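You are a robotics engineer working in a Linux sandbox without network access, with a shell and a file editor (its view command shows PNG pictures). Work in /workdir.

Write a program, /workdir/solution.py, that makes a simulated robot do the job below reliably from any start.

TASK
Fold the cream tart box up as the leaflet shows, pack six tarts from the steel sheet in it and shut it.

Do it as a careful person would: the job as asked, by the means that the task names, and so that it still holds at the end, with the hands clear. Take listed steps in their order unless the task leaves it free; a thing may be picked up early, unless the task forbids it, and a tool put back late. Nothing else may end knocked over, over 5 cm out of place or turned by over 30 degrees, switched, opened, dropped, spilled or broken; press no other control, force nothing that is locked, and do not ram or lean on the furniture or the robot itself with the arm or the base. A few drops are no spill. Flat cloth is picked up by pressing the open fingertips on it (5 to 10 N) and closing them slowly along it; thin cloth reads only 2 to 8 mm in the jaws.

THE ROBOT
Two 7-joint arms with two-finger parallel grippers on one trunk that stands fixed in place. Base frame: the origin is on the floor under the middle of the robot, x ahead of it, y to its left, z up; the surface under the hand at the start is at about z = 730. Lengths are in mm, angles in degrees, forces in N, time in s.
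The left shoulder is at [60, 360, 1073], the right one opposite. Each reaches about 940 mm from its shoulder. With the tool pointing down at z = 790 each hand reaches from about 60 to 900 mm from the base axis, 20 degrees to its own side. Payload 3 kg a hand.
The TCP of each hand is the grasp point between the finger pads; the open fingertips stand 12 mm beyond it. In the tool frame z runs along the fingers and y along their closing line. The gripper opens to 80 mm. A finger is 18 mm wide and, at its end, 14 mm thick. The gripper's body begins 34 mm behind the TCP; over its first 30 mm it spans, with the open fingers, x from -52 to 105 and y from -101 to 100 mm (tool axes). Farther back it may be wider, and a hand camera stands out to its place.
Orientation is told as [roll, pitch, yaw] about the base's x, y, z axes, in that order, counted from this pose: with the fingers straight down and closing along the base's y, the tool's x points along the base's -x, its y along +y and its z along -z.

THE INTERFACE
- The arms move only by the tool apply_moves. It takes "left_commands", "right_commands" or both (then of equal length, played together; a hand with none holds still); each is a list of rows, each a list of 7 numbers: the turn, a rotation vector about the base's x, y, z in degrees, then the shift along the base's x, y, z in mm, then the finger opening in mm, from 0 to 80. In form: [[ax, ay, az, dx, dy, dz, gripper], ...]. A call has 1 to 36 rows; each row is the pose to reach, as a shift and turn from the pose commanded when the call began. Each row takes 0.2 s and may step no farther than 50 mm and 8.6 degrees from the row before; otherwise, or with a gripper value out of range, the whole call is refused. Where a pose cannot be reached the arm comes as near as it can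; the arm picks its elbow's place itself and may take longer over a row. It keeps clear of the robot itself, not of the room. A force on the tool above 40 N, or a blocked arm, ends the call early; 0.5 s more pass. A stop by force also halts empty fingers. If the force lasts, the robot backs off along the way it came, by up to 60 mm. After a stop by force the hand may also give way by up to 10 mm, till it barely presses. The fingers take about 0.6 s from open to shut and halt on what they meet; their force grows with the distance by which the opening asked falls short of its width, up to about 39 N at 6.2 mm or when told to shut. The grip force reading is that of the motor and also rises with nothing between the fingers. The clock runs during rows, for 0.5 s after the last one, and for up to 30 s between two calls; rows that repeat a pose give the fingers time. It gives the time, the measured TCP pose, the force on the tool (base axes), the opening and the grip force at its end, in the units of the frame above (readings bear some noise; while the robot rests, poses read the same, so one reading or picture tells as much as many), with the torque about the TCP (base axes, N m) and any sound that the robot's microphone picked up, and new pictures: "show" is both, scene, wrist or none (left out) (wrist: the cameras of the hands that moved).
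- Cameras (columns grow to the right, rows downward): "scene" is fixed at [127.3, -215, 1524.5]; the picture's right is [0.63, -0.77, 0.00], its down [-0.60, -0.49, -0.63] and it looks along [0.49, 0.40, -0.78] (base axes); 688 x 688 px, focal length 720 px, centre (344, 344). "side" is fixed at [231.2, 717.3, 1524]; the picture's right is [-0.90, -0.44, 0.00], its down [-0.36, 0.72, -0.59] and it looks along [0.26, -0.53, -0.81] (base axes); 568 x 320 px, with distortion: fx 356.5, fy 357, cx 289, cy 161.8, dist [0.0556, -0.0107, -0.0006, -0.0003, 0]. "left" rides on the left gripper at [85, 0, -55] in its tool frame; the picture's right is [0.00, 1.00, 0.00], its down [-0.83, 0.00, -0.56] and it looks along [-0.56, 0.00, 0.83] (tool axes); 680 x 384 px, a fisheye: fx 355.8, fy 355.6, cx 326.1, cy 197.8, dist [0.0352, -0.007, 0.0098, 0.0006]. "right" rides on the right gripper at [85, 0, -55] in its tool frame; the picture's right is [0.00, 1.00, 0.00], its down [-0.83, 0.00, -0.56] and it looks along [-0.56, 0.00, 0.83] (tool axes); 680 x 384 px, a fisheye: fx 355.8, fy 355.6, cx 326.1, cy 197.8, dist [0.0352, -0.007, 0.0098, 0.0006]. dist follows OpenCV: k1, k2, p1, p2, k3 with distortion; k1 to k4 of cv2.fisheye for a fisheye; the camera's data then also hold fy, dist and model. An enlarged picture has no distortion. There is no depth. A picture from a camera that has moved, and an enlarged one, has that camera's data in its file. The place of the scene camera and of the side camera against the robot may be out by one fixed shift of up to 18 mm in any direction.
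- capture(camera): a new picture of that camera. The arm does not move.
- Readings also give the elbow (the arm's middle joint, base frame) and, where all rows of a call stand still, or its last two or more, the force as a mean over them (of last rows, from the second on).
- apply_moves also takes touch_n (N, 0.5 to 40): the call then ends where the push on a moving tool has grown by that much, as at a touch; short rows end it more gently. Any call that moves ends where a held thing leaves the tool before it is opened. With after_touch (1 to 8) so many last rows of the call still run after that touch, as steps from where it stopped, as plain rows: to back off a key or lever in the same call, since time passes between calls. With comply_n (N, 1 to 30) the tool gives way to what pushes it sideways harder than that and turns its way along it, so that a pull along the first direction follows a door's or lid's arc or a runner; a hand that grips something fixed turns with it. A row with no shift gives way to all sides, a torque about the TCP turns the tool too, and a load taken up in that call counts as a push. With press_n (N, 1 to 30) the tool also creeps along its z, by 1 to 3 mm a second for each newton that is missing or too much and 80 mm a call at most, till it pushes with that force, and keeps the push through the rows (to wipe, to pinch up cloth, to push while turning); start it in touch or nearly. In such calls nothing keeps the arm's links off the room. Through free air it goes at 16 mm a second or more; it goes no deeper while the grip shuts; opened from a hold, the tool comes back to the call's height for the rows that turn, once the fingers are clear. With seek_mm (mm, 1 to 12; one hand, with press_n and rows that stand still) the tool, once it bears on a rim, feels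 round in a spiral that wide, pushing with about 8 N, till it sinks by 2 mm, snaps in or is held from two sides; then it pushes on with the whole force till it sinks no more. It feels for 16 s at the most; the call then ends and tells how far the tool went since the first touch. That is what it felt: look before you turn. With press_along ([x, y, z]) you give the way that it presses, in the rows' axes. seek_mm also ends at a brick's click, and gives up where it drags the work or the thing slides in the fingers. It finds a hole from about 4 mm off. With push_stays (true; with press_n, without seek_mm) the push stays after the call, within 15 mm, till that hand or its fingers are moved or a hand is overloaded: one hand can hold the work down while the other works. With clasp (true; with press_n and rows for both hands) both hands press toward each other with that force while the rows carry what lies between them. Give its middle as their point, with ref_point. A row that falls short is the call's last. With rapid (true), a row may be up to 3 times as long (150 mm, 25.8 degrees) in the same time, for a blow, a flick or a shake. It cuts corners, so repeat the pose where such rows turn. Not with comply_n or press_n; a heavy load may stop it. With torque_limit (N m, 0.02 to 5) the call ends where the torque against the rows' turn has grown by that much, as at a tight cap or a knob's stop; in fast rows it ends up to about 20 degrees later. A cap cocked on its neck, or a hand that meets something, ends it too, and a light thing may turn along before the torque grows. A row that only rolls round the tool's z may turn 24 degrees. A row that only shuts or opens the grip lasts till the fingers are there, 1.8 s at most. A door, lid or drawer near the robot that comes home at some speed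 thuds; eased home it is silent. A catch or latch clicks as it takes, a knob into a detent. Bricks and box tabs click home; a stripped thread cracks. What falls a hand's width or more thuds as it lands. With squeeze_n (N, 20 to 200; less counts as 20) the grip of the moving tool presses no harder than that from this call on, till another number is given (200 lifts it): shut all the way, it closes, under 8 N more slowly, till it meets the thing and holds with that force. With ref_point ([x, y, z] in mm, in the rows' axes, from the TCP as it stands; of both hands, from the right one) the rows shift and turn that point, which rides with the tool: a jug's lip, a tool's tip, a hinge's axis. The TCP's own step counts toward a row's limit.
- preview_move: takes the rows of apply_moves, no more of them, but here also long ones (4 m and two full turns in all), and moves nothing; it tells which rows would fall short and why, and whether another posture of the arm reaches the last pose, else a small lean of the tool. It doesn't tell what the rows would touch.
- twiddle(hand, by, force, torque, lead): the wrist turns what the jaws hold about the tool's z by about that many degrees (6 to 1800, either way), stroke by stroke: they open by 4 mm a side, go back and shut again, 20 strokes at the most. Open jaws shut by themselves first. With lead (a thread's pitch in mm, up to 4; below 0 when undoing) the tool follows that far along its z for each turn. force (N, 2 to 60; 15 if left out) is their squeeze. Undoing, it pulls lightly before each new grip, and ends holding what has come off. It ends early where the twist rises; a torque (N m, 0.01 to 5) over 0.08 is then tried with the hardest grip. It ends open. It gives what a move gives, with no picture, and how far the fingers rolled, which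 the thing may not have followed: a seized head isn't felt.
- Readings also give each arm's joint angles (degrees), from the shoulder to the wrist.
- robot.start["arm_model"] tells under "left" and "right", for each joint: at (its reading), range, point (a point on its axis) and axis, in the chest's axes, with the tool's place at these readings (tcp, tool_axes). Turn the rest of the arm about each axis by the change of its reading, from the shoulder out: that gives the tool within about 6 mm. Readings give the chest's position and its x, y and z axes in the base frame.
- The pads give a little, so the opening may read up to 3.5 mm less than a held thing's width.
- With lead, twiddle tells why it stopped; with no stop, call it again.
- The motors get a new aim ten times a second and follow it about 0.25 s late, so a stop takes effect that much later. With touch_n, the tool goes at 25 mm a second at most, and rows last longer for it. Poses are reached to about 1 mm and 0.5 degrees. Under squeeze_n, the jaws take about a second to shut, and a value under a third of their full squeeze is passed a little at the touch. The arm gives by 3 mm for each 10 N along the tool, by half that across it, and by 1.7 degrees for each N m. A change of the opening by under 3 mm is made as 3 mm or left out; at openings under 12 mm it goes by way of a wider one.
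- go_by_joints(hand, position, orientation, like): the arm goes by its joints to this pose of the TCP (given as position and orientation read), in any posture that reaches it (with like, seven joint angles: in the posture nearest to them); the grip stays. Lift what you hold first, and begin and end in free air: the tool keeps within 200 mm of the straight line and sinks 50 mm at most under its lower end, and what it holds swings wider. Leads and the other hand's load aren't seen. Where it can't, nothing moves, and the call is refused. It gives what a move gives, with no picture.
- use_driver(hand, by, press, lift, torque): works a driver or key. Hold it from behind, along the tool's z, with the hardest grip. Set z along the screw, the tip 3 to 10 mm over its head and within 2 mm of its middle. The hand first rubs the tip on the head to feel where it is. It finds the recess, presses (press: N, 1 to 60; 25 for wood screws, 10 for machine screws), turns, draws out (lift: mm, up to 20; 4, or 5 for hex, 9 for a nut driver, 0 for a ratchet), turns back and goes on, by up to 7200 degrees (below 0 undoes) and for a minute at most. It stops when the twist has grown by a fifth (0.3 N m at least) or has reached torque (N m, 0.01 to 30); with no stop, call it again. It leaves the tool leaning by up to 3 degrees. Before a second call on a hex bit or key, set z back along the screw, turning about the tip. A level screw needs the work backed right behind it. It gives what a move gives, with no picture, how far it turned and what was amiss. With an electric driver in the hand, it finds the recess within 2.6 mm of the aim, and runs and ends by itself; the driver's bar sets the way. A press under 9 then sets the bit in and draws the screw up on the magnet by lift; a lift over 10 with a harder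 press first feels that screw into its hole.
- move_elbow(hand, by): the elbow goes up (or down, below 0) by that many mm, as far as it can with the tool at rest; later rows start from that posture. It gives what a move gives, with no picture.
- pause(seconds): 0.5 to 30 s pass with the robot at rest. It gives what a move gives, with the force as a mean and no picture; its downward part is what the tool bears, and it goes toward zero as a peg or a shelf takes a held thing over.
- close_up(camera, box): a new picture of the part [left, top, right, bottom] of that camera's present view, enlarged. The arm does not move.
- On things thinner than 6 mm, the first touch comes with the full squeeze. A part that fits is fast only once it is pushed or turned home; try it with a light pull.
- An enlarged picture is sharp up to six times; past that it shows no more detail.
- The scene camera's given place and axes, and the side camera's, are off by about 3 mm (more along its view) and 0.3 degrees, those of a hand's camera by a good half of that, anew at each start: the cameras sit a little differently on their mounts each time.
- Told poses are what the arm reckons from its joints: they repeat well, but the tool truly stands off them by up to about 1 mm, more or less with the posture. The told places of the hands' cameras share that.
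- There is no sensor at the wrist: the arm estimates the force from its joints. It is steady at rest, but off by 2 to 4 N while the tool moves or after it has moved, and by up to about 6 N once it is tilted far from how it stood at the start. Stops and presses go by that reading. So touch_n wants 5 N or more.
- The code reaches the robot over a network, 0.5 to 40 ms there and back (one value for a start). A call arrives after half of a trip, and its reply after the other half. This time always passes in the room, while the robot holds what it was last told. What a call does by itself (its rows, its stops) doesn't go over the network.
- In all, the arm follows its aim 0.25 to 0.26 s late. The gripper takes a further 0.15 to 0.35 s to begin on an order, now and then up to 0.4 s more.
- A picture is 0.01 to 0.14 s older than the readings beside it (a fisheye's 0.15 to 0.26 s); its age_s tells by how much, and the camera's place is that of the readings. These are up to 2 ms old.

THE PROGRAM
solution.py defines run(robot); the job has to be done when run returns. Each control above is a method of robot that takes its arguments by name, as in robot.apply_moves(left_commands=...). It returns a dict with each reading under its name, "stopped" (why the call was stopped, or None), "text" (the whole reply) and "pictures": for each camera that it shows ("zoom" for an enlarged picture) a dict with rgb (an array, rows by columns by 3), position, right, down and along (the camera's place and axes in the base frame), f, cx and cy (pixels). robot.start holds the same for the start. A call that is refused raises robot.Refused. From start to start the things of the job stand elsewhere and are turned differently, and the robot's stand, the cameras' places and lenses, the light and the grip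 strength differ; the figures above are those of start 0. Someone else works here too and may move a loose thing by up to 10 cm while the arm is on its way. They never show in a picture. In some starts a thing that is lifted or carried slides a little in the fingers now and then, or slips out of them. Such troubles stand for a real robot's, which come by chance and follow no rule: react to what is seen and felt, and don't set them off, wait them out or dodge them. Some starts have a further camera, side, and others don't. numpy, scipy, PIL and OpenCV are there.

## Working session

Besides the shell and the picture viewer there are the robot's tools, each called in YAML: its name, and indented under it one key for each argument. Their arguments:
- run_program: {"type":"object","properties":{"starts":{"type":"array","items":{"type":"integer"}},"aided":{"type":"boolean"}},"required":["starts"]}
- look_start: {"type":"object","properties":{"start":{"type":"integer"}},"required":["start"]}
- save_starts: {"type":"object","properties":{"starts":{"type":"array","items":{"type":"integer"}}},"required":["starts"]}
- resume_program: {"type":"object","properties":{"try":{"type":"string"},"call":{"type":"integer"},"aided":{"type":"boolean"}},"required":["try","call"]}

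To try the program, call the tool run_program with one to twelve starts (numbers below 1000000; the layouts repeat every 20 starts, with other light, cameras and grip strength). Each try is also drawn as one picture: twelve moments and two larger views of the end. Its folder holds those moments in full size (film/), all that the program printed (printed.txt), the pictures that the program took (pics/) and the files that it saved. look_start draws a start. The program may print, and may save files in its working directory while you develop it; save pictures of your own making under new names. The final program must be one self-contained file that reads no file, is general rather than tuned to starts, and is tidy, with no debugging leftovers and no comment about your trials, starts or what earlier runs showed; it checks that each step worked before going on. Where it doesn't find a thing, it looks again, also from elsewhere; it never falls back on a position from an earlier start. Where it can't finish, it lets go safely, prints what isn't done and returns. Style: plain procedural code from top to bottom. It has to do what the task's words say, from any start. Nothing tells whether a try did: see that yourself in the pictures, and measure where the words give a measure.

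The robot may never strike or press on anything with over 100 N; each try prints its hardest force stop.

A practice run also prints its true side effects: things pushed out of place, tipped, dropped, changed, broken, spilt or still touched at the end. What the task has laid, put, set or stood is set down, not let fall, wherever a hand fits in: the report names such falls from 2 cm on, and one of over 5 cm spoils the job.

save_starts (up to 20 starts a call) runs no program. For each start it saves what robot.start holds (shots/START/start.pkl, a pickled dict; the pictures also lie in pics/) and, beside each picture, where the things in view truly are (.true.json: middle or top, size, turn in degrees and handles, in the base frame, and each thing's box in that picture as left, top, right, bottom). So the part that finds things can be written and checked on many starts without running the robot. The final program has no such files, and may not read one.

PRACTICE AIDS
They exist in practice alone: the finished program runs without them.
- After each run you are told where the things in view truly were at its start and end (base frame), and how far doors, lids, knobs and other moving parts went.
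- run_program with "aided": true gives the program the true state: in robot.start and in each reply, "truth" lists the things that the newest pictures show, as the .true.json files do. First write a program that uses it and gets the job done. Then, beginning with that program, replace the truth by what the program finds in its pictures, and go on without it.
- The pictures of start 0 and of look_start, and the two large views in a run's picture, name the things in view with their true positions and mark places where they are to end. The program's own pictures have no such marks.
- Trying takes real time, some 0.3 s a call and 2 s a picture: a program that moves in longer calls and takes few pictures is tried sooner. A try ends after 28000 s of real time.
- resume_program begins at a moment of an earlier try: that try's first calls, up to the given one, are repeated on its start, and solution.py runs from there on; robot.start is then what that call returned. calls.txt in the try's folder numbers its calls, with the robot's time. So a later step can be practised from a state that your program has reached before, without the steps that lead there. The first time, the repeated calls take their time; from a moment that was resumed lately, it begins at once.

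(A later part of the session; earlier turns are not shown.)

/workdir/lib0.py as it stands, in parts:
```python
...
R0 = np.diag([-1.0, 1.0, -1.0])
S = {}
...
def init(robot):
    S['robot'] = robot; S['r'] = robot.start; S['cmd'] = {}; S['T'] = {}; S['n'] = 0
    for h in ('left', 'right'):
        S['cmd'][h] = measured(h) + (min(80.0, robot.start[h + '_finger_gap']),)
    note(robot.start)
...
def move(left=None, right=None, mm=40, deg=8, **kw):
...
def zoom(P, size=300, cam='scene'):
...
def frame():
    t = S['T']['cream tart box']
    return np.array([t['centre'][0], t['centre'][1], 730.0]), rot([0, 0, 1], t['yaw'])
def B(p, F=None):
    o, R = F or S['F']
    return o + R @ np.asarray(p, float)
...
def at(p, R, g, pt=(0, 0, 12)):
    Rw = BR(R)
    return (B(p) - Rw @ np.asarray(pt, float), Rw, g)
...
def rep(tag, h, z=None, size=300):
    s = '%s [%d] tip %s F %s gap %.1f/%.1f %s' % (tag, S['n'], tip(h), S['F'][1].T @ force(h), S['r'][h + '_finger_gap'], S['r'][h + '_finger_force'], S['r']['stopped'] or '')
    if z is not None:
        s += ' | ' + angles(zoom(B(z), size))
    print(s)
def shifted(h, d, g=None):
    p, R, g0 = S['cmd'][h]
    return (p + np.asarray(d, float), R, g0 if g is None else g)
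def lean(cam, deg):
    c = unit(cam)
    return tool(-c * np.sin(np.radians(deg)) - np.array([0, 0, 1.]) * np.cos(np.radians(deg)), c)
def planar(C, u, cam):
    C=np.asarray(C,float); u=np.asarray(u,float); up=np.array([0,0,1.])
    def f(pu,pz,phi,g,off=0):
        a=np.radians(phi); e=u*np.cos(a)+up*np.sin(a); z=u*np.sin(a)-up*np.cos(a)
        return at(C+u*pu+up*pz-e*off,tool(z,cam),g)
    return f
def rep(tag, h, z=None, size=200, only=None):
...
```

```bash
cd /workdir && ls && cat lib0.py && cat e5.py && cat mk.sh && cat cam.py
```

```text
__pycache__
cam.py
e1.py
e2.py
e3.py
e4.py
e5.py
lib0.py
mk.sh
pics
runs
shots
solution.py
start0
import numpy as np
import cv2
from scipy.spatial.transform import Rotation as Rot
np.set_printoptions(precision=1, suppress=True, linewidth=200)
R0 = np.diag([-1.0, 1.0, -1.0])
S = {}
def rot(axis, deg):
    a = np.asarray(axis, float)
    return Rot.from_rotvec(a / np.linalg.norm(a) * np.radians(deg)).as_matrix()
def unit(v):
    v = np.asarray(v, float); return v / np.linalg.norm(v)
def measured(h):
    r = S['r']
    return np.array(r[h + '_position'], float), Rot.from_euler('xyz', r[h + '_orientation'], degrees=True).as_matrix() @ R0
def force(h): return np.array(S['r'][h + '_contact_force'], float)
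def init(robot):
    S['robot'] = robot; S['r'] = robot.start; S['cmd'] = {}; S['T'] = {}; S['n'] = 0
    for h in ('left', 'right'):
        S['cmd'][h] = measured(h) + (min(80.0, robot.start[h + '_finger_gap']),)
    note(robot.start)
def note(r):
    for t in r.get('truth') or []:
        S['T'][t['name'].replace('cream tart box ', '')] = t
def dense(a, ways, mm, deg):
    out = []
    for b in ways:
        rv = Rot.from_matrix(b[1] @ a[1].T).as_rotvec()
        n = max(1, int(np.ceil(max(np.linalg.norm(b[0] - a[0]) / mm, np.degrees(np.linalg.norm(rv)) / deg) - 1e-6)))
        for i in range(1, n + 1):
            out.append((a[0] + (b[0] - a[0]) * i / n, Rot.from_rotvec(rv * i / n).as_matrix() @ a[1], a[2] + (b[2] - a[2]) * i / n))
        a = b
    return out
def move(left=None, right=None, mm=40, deg=8, **kw):
    P = {h: dense(S['cmd'][h], w, mm, deg) for h, w in (('left', left), ('right', right)) if w}
    n = max(len(v) for v in P.values())
    for h in P: P[h] += [P[h][-1]] * (n - len(P[h]))
    for i in range(0, n, 36):
        args = {}
        for h in P:
            p0, r0, _ = S['cmd'][h]
            args[h + '_commands'] = [[float(x) for x in np.r_[np.degrees(Rot.from_matrix(R @ r0.T).as_rotvec()), p - p0, np.clip(g, 0, 80)]] for p, R, g in P[h][i:i + 36]]
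        r = S['r'] = S['robot'].apply_moves(**args, **kw); S['n'] += 1
        note(r)
        for h in P:
            S['cmd'][h] = P[h][i:i + 36][-1]
            m = measured(h)
            if r['stopped'] or 'press_n' in kw or np.linalg.norm(m[0] - S['cmd'][h][0]) > 12:
                if not kw: print('RESYNC', h, m[0] - S['cmd'][h][0], r['stopped'])
                S['cmd'][h] = m + (S['cmd'][h][2],)
        if r['stopped']:
            return r
    return r
def project(c, P):
    d = np.asarray(P, float) - np.asarray(c['position'])
    x = d @ np.asarray(c['right']); y = d @ np.asarray(c['down']); z = d @ np.asarray(c['along'])
    k = c.get('dist')
    if c.get('model') == 'fisheye':
        r = np.hypot(x, y) + 1e-9; t = np.arctan2(r, z); t2 = t * t
        s = t * (1 + t2 * (k[0] + t2 * (k[1] + t2 * (k[2] + t2 * k[3])))) / r
        u, v = x * s, y * s
    else:
        u, v = x / z, y / z
    return np.stack([c['cx'] + c['f'] * u, c['cy'] + c.get('fy', c['f']) * v], -1)
def zoom(P, size=300, cam='scene'):
    c = S['robot'].start['pictures'][cam] if cam in S['robot'].start['pictures'] else None
    if c is None:
        c = S.setdefault('cam' + cam, None) or S['robot'].capture(camera=cam)['pictures'][cam]; S['cam' + cam] = c
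    uv = project(c, P); h = size / 2 * c['f'] / np.linalg.norm(np.asarray(P) - c['position'])
    H, W = c['rgb'].shape[:2]
    u = np.clip(uv[0], h, W - h); v = np.clip(uv[1], h, H - h)
    r = S['robot'].close_up(camera=cam, box=[int(max(0, u - h)), int(max(0, v - h)), int(min(W, u + h)), int(min(H, v + h))]); S['n'] += 1
    note(r)
    return r
def angles(r):
    o = []
    for t in r.get('truth') or []:
        if 'now' in t: o.append('%s=%d' % (t['name'].replace('cream tart box ', '').replace('left ', 'L').replace('right ', 'R'), t['now']))
        elif t['name'] == 'cream tart box': o.append('box=%s y%d t%d' % ([int(x) for x in t['centre']], t['yaw'], t['tilt']))
    return ' '.join(o)
def tool(z, cam):
    z = unit(z); x = np.asarray(cam, float); x = unit(x - z * (x @ z))
    return np.stack([x, np.cross(z, x), z], 1)
def frame():
    t = S['T']['cream tart box']
    return np.array([t['centre'][0], t['centre'][1], 730.0]), rot([0, 0, 1], t['yaw'])
def B(p, F=None):
    o, R = F or S['F']
    return o + R @ np.asarray(p, float)
def BR(R, F=None):
    return (F or S['F'])[1] @ R
def local(p, F=None):
    o, R = F or S['F']
    return R.T @ (np.asarray(p, float) - o)
def at(p, R, g, pt=(0, 0, 12)):
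    Rw = BR(R)
    return (B(p) - Rw @ np.asarray(pt, float), Rw, g)
def tip(h):
    p, R = measured(h)
    return local(p + R[:, 2] * 12)
def rep(tag, h, z=None, size=300):
    s = '%s [%d] tip %s F %s gap %.1f/%.1f %s' % (tag, S['n'], tip(h), S['F'][1].T @ force(h), S['r'][h + '_finger_gap'], S['r'][h + '_finger_force'], S['r']['stopped'] or '')
    if z is not None:
        s += ' | ' + angles(zoom(B(z), size))
    print(s)
def shifted(h, d, g=None):
    p, R, g0 = S['cmd'][h]
    return (p + np.asarray(d, float), R, g0 if g is None else g)
def lean(cam, deg):
    c = unit(cam)
    return tool(-c * np.sin(np.radians(deg)) - np.array([0, 0, 1.]) * np.cos(np.radians(deg)), c)
def planar(C, u, cam):
    C=np.asarray(C,float); u=np.asarray(u,float); up=np.array([0,0,1.])
    def f(pu,pz,phi,g,off=0):
        a=np.radians(phi); e=u*np.cos(a)+up*np.sin(a); z=u*np.sin(a)-up*np.cos(a)
        return at(C+u*pu+up*pz-e*off,tool(z,cam),g)
    return f
def rep(tag, h, z=None, size=200, only=None):
    r=S['r']
    s = '%s [%d] tip %s F %s T %s gap %.1f/%.1f %s' % (tag, S['n'], tip(h), S['F'][1].T @ force(h), S['F'][1].T @ np.array(r[h+'_ft_torque'])*10, r[h + '_finger_gap'], r[h + '_finger_force'], (r['stopped'] or '')[:70])
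    snd=[l for l in r['text'].split('\n') if 'sound' in l or 'click' in l]
    if snd: s+=' SND '+' '.join(snd)[:80]
    if z is not None:
        a=angles(zoom(B(z), size))
        import re
        s += ' | ' + re.sub(r'[A-Za-z][a-zA-Z ]*=-?0(?= |$) ?','',a)
    print(s)
def run(robot):
    init(robot); S['F']=frame()
    h='left'
    move(right=[(np.array([450,-350,1050.]),R0,80)])
    R=lean([0,1,0],0); z=2.9
    move(left=[at([0,40,60],R,0)]); move(left=[at([0,40,z+3],R,0)],mm=10); move(left=[at([0,40,z-4],R,0)],mm=1.5)
    for x in (-10,-20,-36):
        move(left=[at([x,40,z-4],R,0)],mm=2); rep('drag',h,[0,0,0])
    move(left=[at([x,40,80],R,0)],mm=10)
    zoom(B([0,0,0])); S['F']=frame()
    f=planar([-91.5,0,0],[-1,0,0],[0,1,0])
    def pose(th,r,g):
        t=np.radians(th)
        return f(r*np.cos(t),1.5+r*np.sin(t),th-90,g)
    move(left=[f(100,100,-45,80)])
    move(left=[pose(45,70,80)],mm=10)
    move(left=[pose(45,22,80)],mm=4)
    rep('in',h,[-100,0,0]); print(S['r']['left_joint angles'])
    for g in (60,40,20,0):
        move(left=[pose(45,22,g)]*4)
        rep('g%d'%g,h,[-100,0,0])
    for th in (55,65,75,90,105,115):
        move(left=[pose(th,22,0)],mm=3,deg=3)
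        rep('th%d'%th,h,[-100,0,0])
    move(left=[pose(115,22,60)]*4)
    move(left=[shifted(h,[0,0,80])],mm=10)
    rep('free',h,[-100,0,0],200)
    S['r']=robot.pause(seconds=20)
    rep('20s',h,[-100,0,0],200)
#!/bin/bash
cat "$@" > solution.py; python3 -m py_compile solution.py
import numpy as np, cv2, json, pickle
from PIL import Image
def load(path):
    c=json.load(open(path[:-4]+'.json')); c['rgb']=np.array(Image.open(path).convert('RGB')); return c
def project(c,P):
    d=np.asarray(P,float)-np.asarray(c['position'])
    x=d@np.asarray(c['right']);y=d@np.asarray(c['down']);z=d@np.asarray(c['along'])
    k=c.get('dist')
    if c.get('model')=='fisheye':
        r=np.hypot(x,y)+1e-9;t=np.arctan2(r,z);t2=t*t
        s=t*(1+t2*(k[0]+t2*(k[1]+t2*(k[2]+t2*k[3]))))/r
        u,v=x*s,y*s
    else:
        zz=np.where(z>1,z,1e-3);u,v=x/zz,y/zz
        if k is not None:
            r2=np.minimum(u*u+v*v,2.5);s=1+r2*(k[0]+r2*(k[1]+r2*k[4]))
            u,v=u*s+2*k[2]*u*v+k[3]*(r2+2*u*u),v*s+k[2]*(r2+2*v*v)+2*k[3]*u*v
    return np.stack([c['cx']+c['f']*u,c['cy']+c.get('fy',c['f'])*v],-1)
def top(c,o,yaw,xr,yr,z,s):
    xs=np.arange(xr[0],xr[1],s);ys=np.arange(yr[1],yr[0],-s)
    X,Y=np.meshgrid(xs,ys);a=np.radians(yaw)
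    P=np.stack([o[0]+X*np.cos(a)-Y*np.sin(a),o[1]+X*np.sin(a)+Y*np.cos(a),np.full_like(X,z,dtype=float)],-1)
    uv=project(c,P).astype(np.float32)
    return cv2.remap(c['rgb'],uv[...,0],uv[...,1],cv2.INTER_CUBIC)
```

View /workdir/start0/pics/000_scene.png

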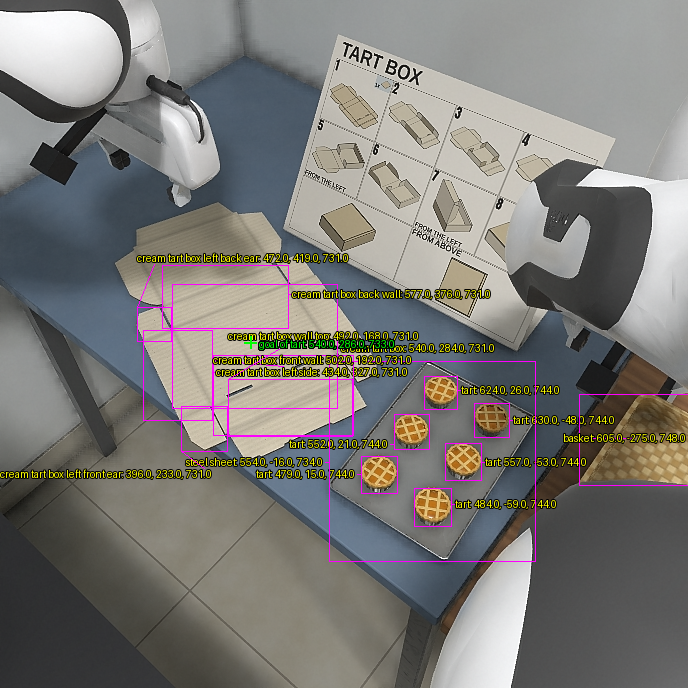

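```bash
cd /workdir && cat e4.py; ls runs; cat runs/016*/printed.txt | head -40; cat runs/012*/printed.txt | head -30
```

```text
def run(robot):
    init(robot); S['F']=frame()
    h='left'
    f=planar([-91.5,0,0],[-1,0,0],[0,1,0])
    move(right=[(np.array([450,-350,1050.]),R0,80)])
    g=76
    move(left=[f(14,60,-1.6,g)])
    move(left=[f(14,6,-1.6,g)],mm=10)
    move(left=[f(14,1.7,-1.6,g)],mm=1.5)
    rep('down',h); print(S['r']['left_orientation'])
    move(left=[f(5,1.7,-1.6,g)],mm=1.5)
    rep('push',h,[-100,0,0])
    press=8.5
    move(left=[f(5,2-press,-0.6,g)],mm=1.5)
    rep('press',h); print(S['r']['left_orientation'])
    move(left=[shifted(h,[0,0,0],g-4.5)]*4)
    rep('close',h)
    g0=S['r']['left_finger_gap']; a=g0+14-45; ua=5-g0/2-14; gc=g-4.5
    def st(th):
        t=np.radians(th); bu,bz=a+45*np.cos(t),45*np.sin(t)
        phi=np.degrees(np.arctan2(bz,bu)); g=np.hypot(bu,bz)-14
        p=f(ua,2.9-press-1.4,phi-.6,g,-g/2-14)
        return (p[0],p[1],gc)
    for ths in ((3,6),(10,14),(18,22),(26,30),(33,36),(39,42),(45,48),(51,54),(57,60)):
        move(left=[st(th) for th in ths],mm=3,deg=2)
        rep('th%d'%ths[-1],h,[-100,0,0])
        if S['r']['left_finger_force']<7.5:
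            gc-=3.1
            move(left=[shifted(h,[0,0,0],gc)]*2); rep('  close',h)
    move(left=[shifted(h,[0,0,10])],mm=2)
    rep('up',h,[-100,0,0],200)
    move(left=[shifted(h,[0,0,5],80)]*3+[shifted(h,[0,0,80],80)])
    rep('free',h,[-100,0,0],200)
    S['r']=robot.pause(seconds=20)
    rep('20s',h,[-100,0,0],200)
002_start0
003_start0
004_start13
005_start14
006_start8
007_start8
008_start8
009_start8
010_start8
011_start8
012_start8
013_start8
014_start16
015_start8
016_start8
017_start6
down [4] tip [-105.4   -0.3    1.9] F [ 0.1 -0.8  1.7] T [0.3 1.3 2.5] gap 76.0/0.0 
[1.7, -0.1, -84.1]
push [5] tip [-96.7  -0.3   1.9] F [0.  0.1 0.7] T [0.2 1.1 1.6] gap 76.0/0.0  | box=[454, 269, 731] y7 t0 
press [7] tip [-96.4  -0.3   1.4] F [-6.   3.8 23.4] T [ 0.5 -4.2  1.3] gap 75.8/0.0 
[1.6, -0.1, -84.0]
close [8] tip [-96.2  -0.4   1.4] F [-5.3  3.9 24.8] T [-0.1 -1.8  1.3] gap 75.5/10.6 
th6 [9] tip [-95.8  -0.7   2.7] F [-6.9  3.2 20.7] T [-0.7 -7.8  1.5] gap 75.1/10.0  | box=[455, 268, 731] y7 t0 Lside=3 
th14 [11] tip [-95.3  -0.9   5.7] F [-6.6  0.6 17.9] T [-2.6 -9.7  0.9] gap 74.7/8.9  | box=[455, 268, 731] y7 t0 Lside=10 
th22 [13] tip [-93.6  -1.    8.8] F [-2.9  0.  18.4] T [-0.9 -6.8  0.1] gap 70.5/0.1  | box=[455, 268, 731] y7 t0 
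  close [15] tip [-92.4  -1.2   8.4] F [ 0.1  0.2 18.6] T [-0.3 -7.8  0.1] gap 67.0/0.0 
th30 [16] tip [-91.3  -0.9  11.6] F [-2.6  1.1 15.9] T [ 0.5 -6.4  1.3] gap 66.1/0.1  | box=[454, 268, 731] y7 t0 
  close [18] tip [-91.3  -0.9  11.6] F [-2.6  0.9 16. ] T [ 0.5 -6.4  1.3] gap 66.1/0.1 
th36 [19] tip [-90.7  -0.9  13.8] F [-3.1 -0.4 17.8] T [ 2.  -6.7 -0.1] gap 65.8/0.1  | box=[454, 268, 731] y7 t0 
  close [21] tip [-89.3  -1.2  13.4] F [-0.7  0.2 16. ] T [-1.1 -6.7  2. ] gap 61.0/0.0 
th42 [22] tip [-88.5  -1.2  15.6] F [-1.8  0.8 19.1] T [-1.  -4.3  0.1] gap 60.3/0.1  | box=[453, 268, 731] y7 t0 
  close [24] tip [-88.6  -1.2  15.6] F [-1.7  0.9 18.2] T [-1.2 -4.3  0.2] gap 60.4/0.1 
th48 [25] tip [-87.5  -1.2  17.9] F [-3.8 -0.1 18.8] T [ 0.8 -6.2  1.1] gap 60.1/0.0  | box=[453, 268, 731] y7 t0 
  close [27] tip [-86.1  -1.2  17.3] F [-0.3 -0.3 13.9] T [ 1.  -4.5  0.5] gap 55.4/0.2 
th54 [28] tip [-85.2  -1.4  18.9] F [-2.4  0.4 17.9] T [-1.7 -6.3  1.4] gap 54.6/0.0  | box=[452, 268, 731] y7 t0 
  close [30] tip [-85.2  -1.3  18.9] F [-2.1  0.7 17.6] T [-2.  -6.2  1.5] gap 54.6/0.0 
th60 [31] tip [-83.6  -1.3  20.7] F [-3.9 -1.2 18.8] T [ 1.  -1.7  1.5] gap 53.7/0.0  | box=[452, 268, 731] y7 t0 
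  close [33] tip [-82.3  -1.   20.2] F [ 0.4 -2.7 15.3] T [-0.3 -2.7 -1.6] gap 48.4/0.1 
up [34] tip [-84.6  -0.3  25.5] F [ 0.4 -2.4  1.6] T [ 1.5 -0.6 -2.4] gap 49.8/0.1  | box=[451, 268, 731] y7 t0 
free [36] tip [-84.9   0.1 105. ] F [-0.4 -2.5  0.7] T [ 2.3 -1.  -1.7] gap 79.8/0.0  | box=[451, 268, 731] y7 t0 
20s [37] tip [-85.   -0.4 105.4] F [ 0.6 -1.7  2. ] T [ 1.8 -1.   0. ] gap 79.8/0.0  | box=[451, 268, 731] y7 t0 
down [4] tip [-100.3   -0.6    1.7] F [-4.3 -1.2 19.9] T [ 0.6 -5.   3.3] gap 79.0/0.1 
[1.2, 0.0, -83.8]
close [5] tip [-99.1  -0.7   1.7] F [-1.   2.1 21.3] T [-0.2 -3.6  2.3] gap 76.0/4.7  | box=[452, 268, 731] y6 t0 
close [7] tip [-99.3  -0.7   1.5] F [-2.2  1.6 19.2] T [ 1.  -4.6  0.9] gap 74.8/12.1  | box=[452, 268, 731] y6 t0 
th8 [9] tip [-99.2  -0.8   4.4] F [-2.7 -1.3 17.7] T [  3. -10.   1.] gap 74.5/11.7  | box=[452, 268, 731] y6 t0 Lside=6 
th15 [11] tip [-100.4   -1.2    7.2] F [-0.1  1.5 18.3] T [-2.  -6.4  1.1] gap 66.8/0.0  | box=[451, 268, 731] y6 t0 
th22 [13] tip [-99.1  -1.2   9.9] F [ 4.  -0.9 13.9] T [-0.4 -3.7  1.6] gap 63.8/0.2  | box=[450, 268, 731] y6 t0 
th30 [15] tip [-98.   -1.2  13.3] F [ 4.8 -2.8 13. ] T [-0.  -5.2 -0.1] gap 60.9/0.1  | box=[449, 267, 731] y6 t0 
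th37 [17] tip [-97.2  -1.3  16.3] F [ 5.  -1.2 16.5] T [-2.9 -7.1  0.7] gap 57.8/0.2  | box=[448, 267, 731] y6 t0 
th44 [19] tip [-96.2  -0.8  18.9] F [ 4.3  0.1 15.8] T [-0.9 -4.7 -0.9] gap 54.1/0.1  | box=[446, 267, 731] y6 t0 
th50 [21] tip [-95.5  -1.1  20.7] F [ 6.2 -1.4 16.6] T [ 0.8 -4.3 -1. ] gap 50.5/0.0  | box=[444, 267, 731] y6 t0 
up [23] tip [-100.     0.1   23.3] F [ 2.9 -2.5  2.8] T [ 1.3  1.3 -0.7] gap 51.1/0.1  | box=[440, 267, 731] y6 t0 
free [25] tip [-100.1   -0.1  103. ] F [-0.5 -2.2  0.9] T [ 2.5 -0.6 -2.4] gap 80.0/0.0  | box=[448, 268, 731] y6 t0 
20s [26] tip [-100.4   -0.2  103.2] F [ 0.1 -3.1  2.4] T [ 2.5 -0.5 -2.8] gap 80.0/0.1  | box=[448, 268, 731] y6 t0 
```

```bash
cd /workdir && cat > e6.py <<'EOF'
def run(robot):
    init(robot); S['F']=frame()
    h='left'
    f=planar([-110,-73.5,0],[0,-1,0],[-1,0,0]); Z=[-110,-90,0]
    move(right=[(np.array([450,-350,1050.]),R0,80)])
    L=57.1; g=62
    c=L-g/2
    move(left=[f(c+6,60,-1.8,g)])
    move(left=[f(c+6,6,-1.8,g)],mm=10)
    move(left=[f(c+6,4.5,-1.8,g)],mm=1.5)
    move(left=[f(c+6,1.9,-1.8,g)],mm=1.5)
    move(left=[f(c-1,1.9,-1.8,g)],mm=1.5)
    rep('push',h,Z)
    press=6
    move(left=[f(c-1,2-press,-1,g)],mm=1.5)
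    move(left=[shifted(h,[0,0,0],g-4)]*4)
    rep('close',h)
    g0=S['r']['left_finger_gap']; a=g0+14-L; ua=c-1-g0/2-14; gc=g-4
    def st(th):
        t=np.radians(th); bu,bz=a+L*np.cos(t),L*np.sin(t)
        phi=np.degrees(np.arctan2(bz,bu)); g=np.hypot(bu,bz)-14
        p=f(ua,2.9-press-1.4,phi-1,g,-g/2-14)
        return (p[0],p[1],gc)
    for ths in ((4,8),(14,20),(25,30),(35,40),(45,50)):
        move(left=[st(th) for th in ths],mm=3,deg=2)
        rep('th%d'%ths[-1],h,Z)
        if S['r']['left_finger_force']<4:
            gc-=3.4
            move(left=[shifted(h,[0,0,0],gc)]*2); rep('  close',h)
    move(left=[shifted(h,[0,0,10])],mm=2)
    rep('up',h,Z,200)
    move(left=[shifted(h,[0,0,5],80)]*3+[shifted(h,[0,0,80],80)])
    rep('free',h,Z,200)
    S['r']=robot.pause(seconds=20)
    rep('20s',h,Z,200)
EOF
./mk.sh lib0.py e6.py
```

```text
(no output)
```

run_program:
  starts: [8]
  aided: true

```text
start 8: the program ran to its end; ended at 51 s after 27 calls; force stops 0; side effects: none; picture: runs/018_start8/film.png
truly, at the start (base frame, mm): cream tart box middle [452.0, 268.0, 731.0], turned 6.0 degrees; tart middle [439.0, -108.0, 744.0], turned 159.0 degrees; cream tart box inside top [452.0, 270.0, 733.0], turned 6.0 degrees; tart middle [374.0, -27.0, 744.0], turned 84.0 degrees; tart middle [447.0, -34.0, 744.0], turned 134.0 degrees; tart middle [367.0, -101.0, 744.0], turned 109.0 degrees; tart middle [512.0, -115.0, 744.0], turned -151.0 degrees; tart middle [520.0, -42.0, 744.0], turned -176.0 degrees; steel sheet middle [443.0, -71.0, 734.0], turned -96.0 degrees; cream tart box back wall middle [441.0, 367.0, 731.0], turned to -0.0 degrees (shut 90.0, open 0.0); cream tart box right side middle [565.0, 281.0, 731.0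], turned to 0.0 degrees (shut 90.0, open 0.0); cream tart box right back ear middle [554.0, 379.0, 731.0], turned to 0.0 degrees (shut 90.0, open 0.0); basket middle [505.0, -325.0, 748.0], turned -90.0 degrees; cream tart box front wall middle [463.0, 170.0, 731.0], turned to -0.0 degrees (shut 90.0, open 0.0); cream tart box lid middle [431.0, 460.0, 731.0], turned to 0.0 degrees (shut 90.0, open 0.0); cream tart box left side middle [338.0, 256.0, 731.0], turned to 0.0 degrees (shut 90.0, open 0.0)
truly, at the end (base frame, mm): cream tart box middle [450.0, 279.0, 732.0], turned 5.0 degrees; tart middle [439.0, -108.0, 744.0], turned 159.0 degrees; cream tart box inside top [450.0, 280.0, 733.0], turned 5.0 degrees; tart middle [374.0, -27.0, 744.0], turned 84.0 degrees; tart middle [447.0, -34.0, 744.0], turned 134.0 degrees; tart middle [367.0, -101.0, 744.0], turned 109.0 degrees; tart middle [512.0, -115.0, 744.0], turned -151.0 degrees; tart middle [520.0, -42.0, 744.0], turned -176.0 degrees; cream tart box left front ear middle [345.0, 169.0, 741.0], turned to 20.2 degrees (shut 90.0, open 0.0); cream tart box left side middle [336.0, 269.0, 732.0], turned to -0.0 degrees (shut 90.0, open 0.0); cream tart box front wall middle [459.0, 180.0, 732.0], turned to 0.1 degrees (shut 90.0, open 0.0); cream tart box wall top middle [461.0, 154.0, 732.0], turned to -0.0 degrees (shut 90.0, open 0.0); cream tart box inner wall middle [463.0, 129.0, 732.0], turned to -0.0 degrees (shut 90.0, open 0.0); cream tart box left back ear middle [328.0, 367.0, 732.0], turned to 0.0 degrees (shut 90.0, open 0.0); cream tart box back wall middle [442.0, 378.0, 732.0], turned to -0.0 degrees (shut 90.0, open 0.0); cream tart box right front ear middle [572.0, 187.0, 732.0], turned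 to 0.0 degrees (shut 90.0, open 0.0)
truly, parts that move: cream tart box back wall turns from 90 (shut) to 0 (open) degrees: -0 at the start, -0.1 to -0 on the way, -0 at the end; cream tart box right side turns from 90 (shut) to 0 (open) degrees: 0 at the start, 0 to 0 on the way, 0 at the end; cream tart box right back ear turns from 90 (shut) to 0 (open) degrees: 0 at the start, 0 to 0 on the way, 0 at the end; cream tart box front wall turns from 90 (shut) to 0 (open) degrees: -0 at the start, -0 to 0.1 on the way, 0.1 at the end; cream tart box lid turns from 90 (shut) to 0 (open) degrees: 0 at the start, 0 to 0 on the way, 0 at the end; cream tart box left side turns from 90 (shut) to 0 (open) degrees: 0 at the start, -0.1 to 0 on the way, -0 at the end; cream tart box right front ear turns from 90 (shut) to 0 (open) degrees: -0 at the start, -0 to -0 on the way, 0 at the end; cream tart box left front ear turns from 90 (shut) to 0 (open) degrees: -0 at the start, -0 to 47 on the way, 20.2 at the end
push [6] tip [-110.   -99.2    2.1] F [ 0.6 -0.4 -0.1] T [-0.6  2.4  1.3] gap 61.0/0.0  | box=[452, 270, 732] y6 t0 
close [9] tip [-110.   -99.2    1.7] F [-3.7  1.6 16.8] T [ 5.  -0.   1.2] gap 60.6/6.1 
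th8 [10] tip [-110.   -98.9    4.9] F [-1.3  0.8 16.8] T [5.6 3.9 1. ] gap 60.4/5.1  | box=[452, 270, 732] y6 t0 Lfront ear=6 
th20 [12] tip [-110.   -97.9   11.7] F [-0.4 -2.2 16. ] T [ 3.9 -0.6 -0.7] gap 59.7/3.6  | box=[452, 270, 732] y6 t0 Lfront ear=17 
  close [14] tip [-110.   -98.1   11.6] F [-1.8 -2.  17.5] T [3.2 0.4 0.5] gap 58.8/10.7 
th30 [15] tip [-109.8  -95.7   17.6] F [-0.6 -3.3 16.5] T [4.5 1.8 0.1] gap 57.6/7.1  | box=[452, 270, 732] y6 t0 Lfront ear=27 
th40 [17] tip [-109.7  -92.7   22.9] F [ 0.2 -7.8 16.4] T [5.5 1.5 0.8] gap 56.2/3.3  | box=[452, 270, 732] y6 t0 Lfront ear=38 
  close [19] tip [-109.7  -93.2   22.8] F [ 0.2 -8.  20.1] T [5.4 3.4 0.7] gap 55.2/10.3 
th50 [20] tip [-109.9  -89.2   27.4] F [ 1.6 -6.7 20.4] T [ 1.6  0.5 -1.5] gap 53.4/7.0  | box=[452, 270, 732] y6 t0 Lfront ear=47 
RESYNC left [-0.6 -0.2 -3.4] stopped in row 4 (left hand): the held thing left the tool; the commanded pose is now the measured one
up [22] tip [-110.5  -87.4   27.8] F [-0.6 -0.9  1.7] T [3.3 0.8 0.5] gap 50.7/0.1 stopped in row 4 (left hand): the held thing left the tool; the comman | box=[451, 274, 732] y5 t0 Lfront ear=20 
free [24] tip [-111.   -87.4  107.4] F [-1.1  0.1  1.2] T [2.1 1.  1.4] gap 79.6/0.2  | box=[450, 279, 732] y5 t0 Lfront ear=20 
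20s [25] tip [-110.7  -86.9  107.3] F [-1.4 -0.8 -0.4] T [2.2 0.3 2.8] gap 79.6/0.1  | box=[450, 279, 732] y5 t0 Lfront ear=20
```

```bash
cd /workdir && cat > e7.py <<'EOF'
def lift(h,f,L,g,press,dg,ths,Z,deg=6,tag='',tilt0=-2.2):
    c=L-g/2
    move(left=[f(c+6,60,tilt0,g)])
    move(left=[f(c+6,6,tilt0,g)],mm=10)
    move(left=[f(c+6,1.8,tilt0,g)],mm=1.5)
    move(left=[f(c-1.5,1.8,tilt0,g)],mm=1.5)
    move(left=[f(c-1.5,2-press,tilt0+0.8,g)],mm=1.5)
    rep(tag+'press',h)
    gc=g-dg
    move(left=[shifted(h,[0,0,0],gc)]*4)
    rep('close',h)
    g0=S['r']['left_finger_gap']; a=g0+14-L; ua=c-1.5-g0/2-14
    def st(th):
        t=np.radians(th); bu,bz=a+L*np.cos(t),L*np.sin(t)
        phi=np.degrees(np.arctan2(bz,bu)); g=np.hypot(bu,bz)-14
        p=f(ua,2.9-press-1.0,phi+tilt0+.8,g,-g/2-14)
        return (p[0],p[1],gc)
    for t in ths:
        move(left=[st(th) for th in t],mm=10,deg=deg)
        rep('th%d'%t[-1],h,Z)
    move(left=[shifted(h,[0,0,0],gc+10)]*3)
    move(left=[shifted(h,[0,0,10]),shifted(h,[0,0,80])],mm=10)
    rep('free',h,Z,200)
def run(robot):
    init(robot); S['F']=frame()
    h='left'
    move(right=[(np.array([450,-350,1050.]),R0,80)])
    for k,(g,press,dg,ths) in enumerate([(48,8,6,[(4,8,14,20,26,32,38,44)]),(48,9,9,[(2,4,6),(8,10),(12,14),(16,18),(22,26),(30,34)])]):
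        S['F']=frame()
        f=planar([-91.5,0,0],[-1,0,0],[0,1,0]); Z=[-110,0,0]
        lift(h,f,45,g,press,dg,ths,Z)
        if S['T']['left side']['now']>5: break
EOF
./mk.sh lib0.py e7.py
```

```text
(no output)
```

run_program:
  starts: [8]
  aided: true

```text
start 8: the program ran to its end; ended at 46 s after 33 calls; force stops 0; side effects: none; picture: runs/019_start8/film.png
truly, at the start (base frame, mm): cream tart box middle [452.0, 268.0, 731.0], turned 6.0 degrees; tart middle [439.0, -108.0, 744.0], turned 159.0 degrees; cream tart box inside top [452.0, 270.0, 733.0], turned 6.0 degrees; tart middle [374.0, -27.0, 744.0], turned 84.0 degrees; tart middle [447.0, -34.0, 744.0], turned 134.0 degrees; tart middle [367.0, -101.0, 744.0], turned 109.0 degrees; tart middle [512.0, -115.0, 744.0], turned -151.0 degrees; tart middle [520.0, -42.0, 744.0], turned -176.0 degrees; steel sheet middle [443.0, -71.0, 734.0], turned -96.0 degrees; cream tart box back wall middle [441.0, 367.0, 731.0], turned to -0.0 degrees (shut 90.0, open 0.0); cream tart box right side middle [565.0, 281.0, 731.0], turned to 0.0 degrees (shut 90.0, open 0.0); cream tart box right back ear middle [554.0, 379.0, 731.0], turned to 0.0 degrees (shut 90.0, open 0.0); basket middle [505.0, -325.0, 748.0], turned -90.0 degrees; cream tart box front wall middle [463.0, 170.0, 731.0], turned to -0.0 degrees (shut 90.0, open 0.0); cream tart box lid middle [431.0, 460.0, 731.0], turned to 0.0 degrees (shut 90.0, open 0.0); cream tart box left side middle [338.0, 256.0, 731.0], turned to 0.0 degrees (shut 90.0, open 0.0)
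truly, at the end (base frame, mm): cream tart box middle [469.0, 271.0, 731.0], turned 7.0 degrees; tart middle [439.0, -108.0, 744.0], turned 159.0 degrees; cream tart box inside top [468.0, 273.0, 733.0], turned 7.0 degrees; tart middle [374.0, -27.0, 744.0], turned 84.0 degrees; tart middle [447.0, -34.0, 744.0], turned 134.0 degrees; tart middle [367.0, -101.0, 744.0], turned 109.0 degrees; tart middle [512.0, -115.0, 744.0], turned -151.0 degrees; tart middle [520.0, -42.0, 744.0], turned -176.0 degrees; cream tart box left side middle [355.0, 257.0, 732.0], turned to 0.8 degrees (shut 90.0, open 0.0); cream tart box left back ear middle [343.0, 355.0, 732.0], turned to 0.9 degrees (shut 90.0, open 0.0); cream tart box left front ear middle [368.0, 156.0, 732.0], turned to 1.2 degrees (shut 90.0, open 0.0); cream tart box front wall middle [481.0, 173.0, 732.0], turned to 0.6 degrees (shut 90.0, open 0.0); cream tart box back wall middle [456.0, 370.0, 732.0], turned to 0.0 degrees (shut 90.0, open 0.0); cream tart box wall top middle [484.0, 147.0, 732.0], turned to -0.0 degrees (shut 90.0, open 0.0); cream tart box inner wall middle [488.0, 122.0, 732.0], turned to -0.0 degrees (shut 90.0, open 0.0); cream tart box left lid wing middle [341.0, 453.0, 732.0], turned to 0.1 degrees (shut 90.0, open 0.0)
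truly, parts that move: cream tart box back wall turns from 90 (shut) to 0 (open) degrees: -0 at the start, -0 to 0.2 on the way, 0 at the end; cream tart box right side turns from 90 (shut) to 0 (open) degrees: 0 at the start, 0 to 0 on the way, 0 at the end; cream tart box right back ear turns from 90 (shut) to 0 (open) degrees: 0 at the start, 0 to 0 on the way, 0 at the end; cream tart box front wall turns from 90 (shut) to 0 (open) degrees: -0 at the start, -0 to 0.8 on the way, 0.6 at the end; cream tart box lid turns from 90 (shut) to 0 (open) degrees: 0 at the start, 0 to 0 on the way, 0 at the end; cream tart box left side turns from 90 (shut) to 0 (open) degrees: 0 at the start, 0 to 4.1 on the way, 0.8 at the end; cream tart box right front ear turns from 90 (shut) to 0 (open) degrees: -0 at the start, -0 to -0 on the way, -0 at the end; cream tart box left back ear turns from 90 (shut) to 0 (open) degrees: 0 at the start, 0 to 0.9 on the way, 0.9 at the end
press [6] tip [-110.9   -0.9    1.5] F [-2.2  4.2 25.9] T [-1.9 -1.6  0.1] gap 47.9/0.0 
close [7] tip [-110.8   -1.1    1.6] F [-3.9  2.8 23.3] T [-0.7 -4.   0.1] gap 47.1/13.4 
th44 [8] tip [-103.6   -1.9   18. ] F [-4.  -3.4 21.1] T [-0.4 -2.8 -3.1] gap 39.8/0.0  | box=[454, 268, 731] y6 t0 
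free [11] tip [-103.8    0.    92.7] F [-1.1 -0.3  1. ] T [-0.8 -2.3 -0.7] gap 52.0/0.1  | box=[459, 269, 731] y7 t0 
press [17] tip [-111.3   -0.4    1.6] F [-2.6  3.4 30.3] T [-1.1 -2.4  1.8] gap 49.0/0.0 
close [18] tip [-111.7   -0.5    1.6] F [-4.   2.9 30.2] T [ 0.2 -1.5  0.9] gap 41.4/6.5 
th6 [19] tip [-111.    -0.5    3.7] F [-7.4  1.  24.5] T [ 0.6 -5.   0.6] gap 41.2/5.7  | box=[464, 270, 731] y7 t0 Lside=4 Lfront ear=1 
th10 [21] tip [-109.6   -0.8    4.9] F [-2.5  2.4 26.4] T [ 0.7 -8.1  0.2] gap 38.2/0.1  | box=[464, 270, 731] y7 t0 Lfront ear=1 
th14 [23] tip [-109.    -1.     5.9] F [-0.4  0.3 24.9] T [-0.5 -3.4 -0.4] gap 37.9/0.1  | box=[464, 270, 731] y7 t0 Lfront ear=1 
th18 [25] tip [-108.6   -0.7    7.5] F [-1.4  1.1 23.7] T [-0.4 -4.4  0.8] gap 37.6/0.1  | box=[464, 270, 731] y7 t0 Lfront ear=1 
th26 [27] tip [-107.4   -0.8   11. ] F [-3.8 -0.4 21.4] T [ 1.  -6.8  0.1] gap 37.0/0.1  | box=[464, 270, 731] y7 t0 Lfront ear=1 
th34 [29] tip [-105.8   -1.1   14.2] F [-1.6 -0.9 24.3] T [-0.1 -2.4  0.4] gap 36.6/0.1  | box=[464, 270, 731] y7 t0 Lfront ear=1 
free [32] tip [-107.    -0.6   87.6] F [ 1.1  0.1 -1.1] T [ 0.5  2.9 -0.2] gap 49.0/0.1  | box=[469, 271, 731] y7 t0 Lfront ear=1
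```

```bash
cd /workdir && cat > e8.py <<'EOF'
def run(robot):
    init(robot); S['F']=frame()
    h='left'
    move(right=[(np.array([450,-350,1050.]),R0,80)])
    R=lean([0,1,0],0); z=2.9
    move(left=[at([0,40,60],R,0)]); move(left=[at([0,40,z+3],R,0)],mm=10); move(left=[at([0,40,z-4],R,0)],mm=1.5)
    x=-44
    move(left=[at([x,40,z-4],R,0)],mm=3)
    move(left=[at([x,40,80],R,0)],mm=10)
    zoom(B([0,0,0])); S['F']=frame()
    f=planar([-91.5,0,0],[-1,0,0],[0,1,0]); Z=[-110,0,0]
    d=3; L=45; b=22; t=np.radians(b); g=(L+d)*np.cos(t)+2.9*np.sin(t); press=6
    def P(du,dz,phi,gc=None):
        p=f(-d+du,2.9+dz+(14*np.sin(np.radians(phi)) if phi>0 else 0),phi,g,-g/2)
        if phi>0: p=f(-d-14+du,2.9+dz,phi,g,-g/2-14)
        return (p[0],p[1],gc or g)
    move(left=[P(12,60,-b)])
    move(left=[P(12,1.5,-b)],mm=8)
    move(left=[P(-1.5,1.5,-b)],mm=2)
    move(left=[P(-1.5,-press,-b)],mm=1.5)
    rep('press',h,Z)
    for ps in ((-19,-16),(-12,-8),(-4,0),(5,10),(15,20),(25,30),(35,)):
        move(left=[P(-1.5,-press,p) for p in ps],mm=5,deg=3)
        rep('phi%d'%ps[-1],h,Z)
    for dg in (4,8,12,16,20,24):
        move(left=[P(-1.5-dg/2,-press,35,g-dg)]*3)
        rep('dg%d'%dg,h,Z)
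    move(left=[shifted(h,[0,0,7])],mm=2)
    move(left=[shifted(h,[0,0,0],70)]*3)
    move(left=[shifted(h,[0,0,80])],mm=10)
    rep('free',h,Z,200)
EOF
./mk.sh lib0.py e8.py
```

```text
(no output)
```

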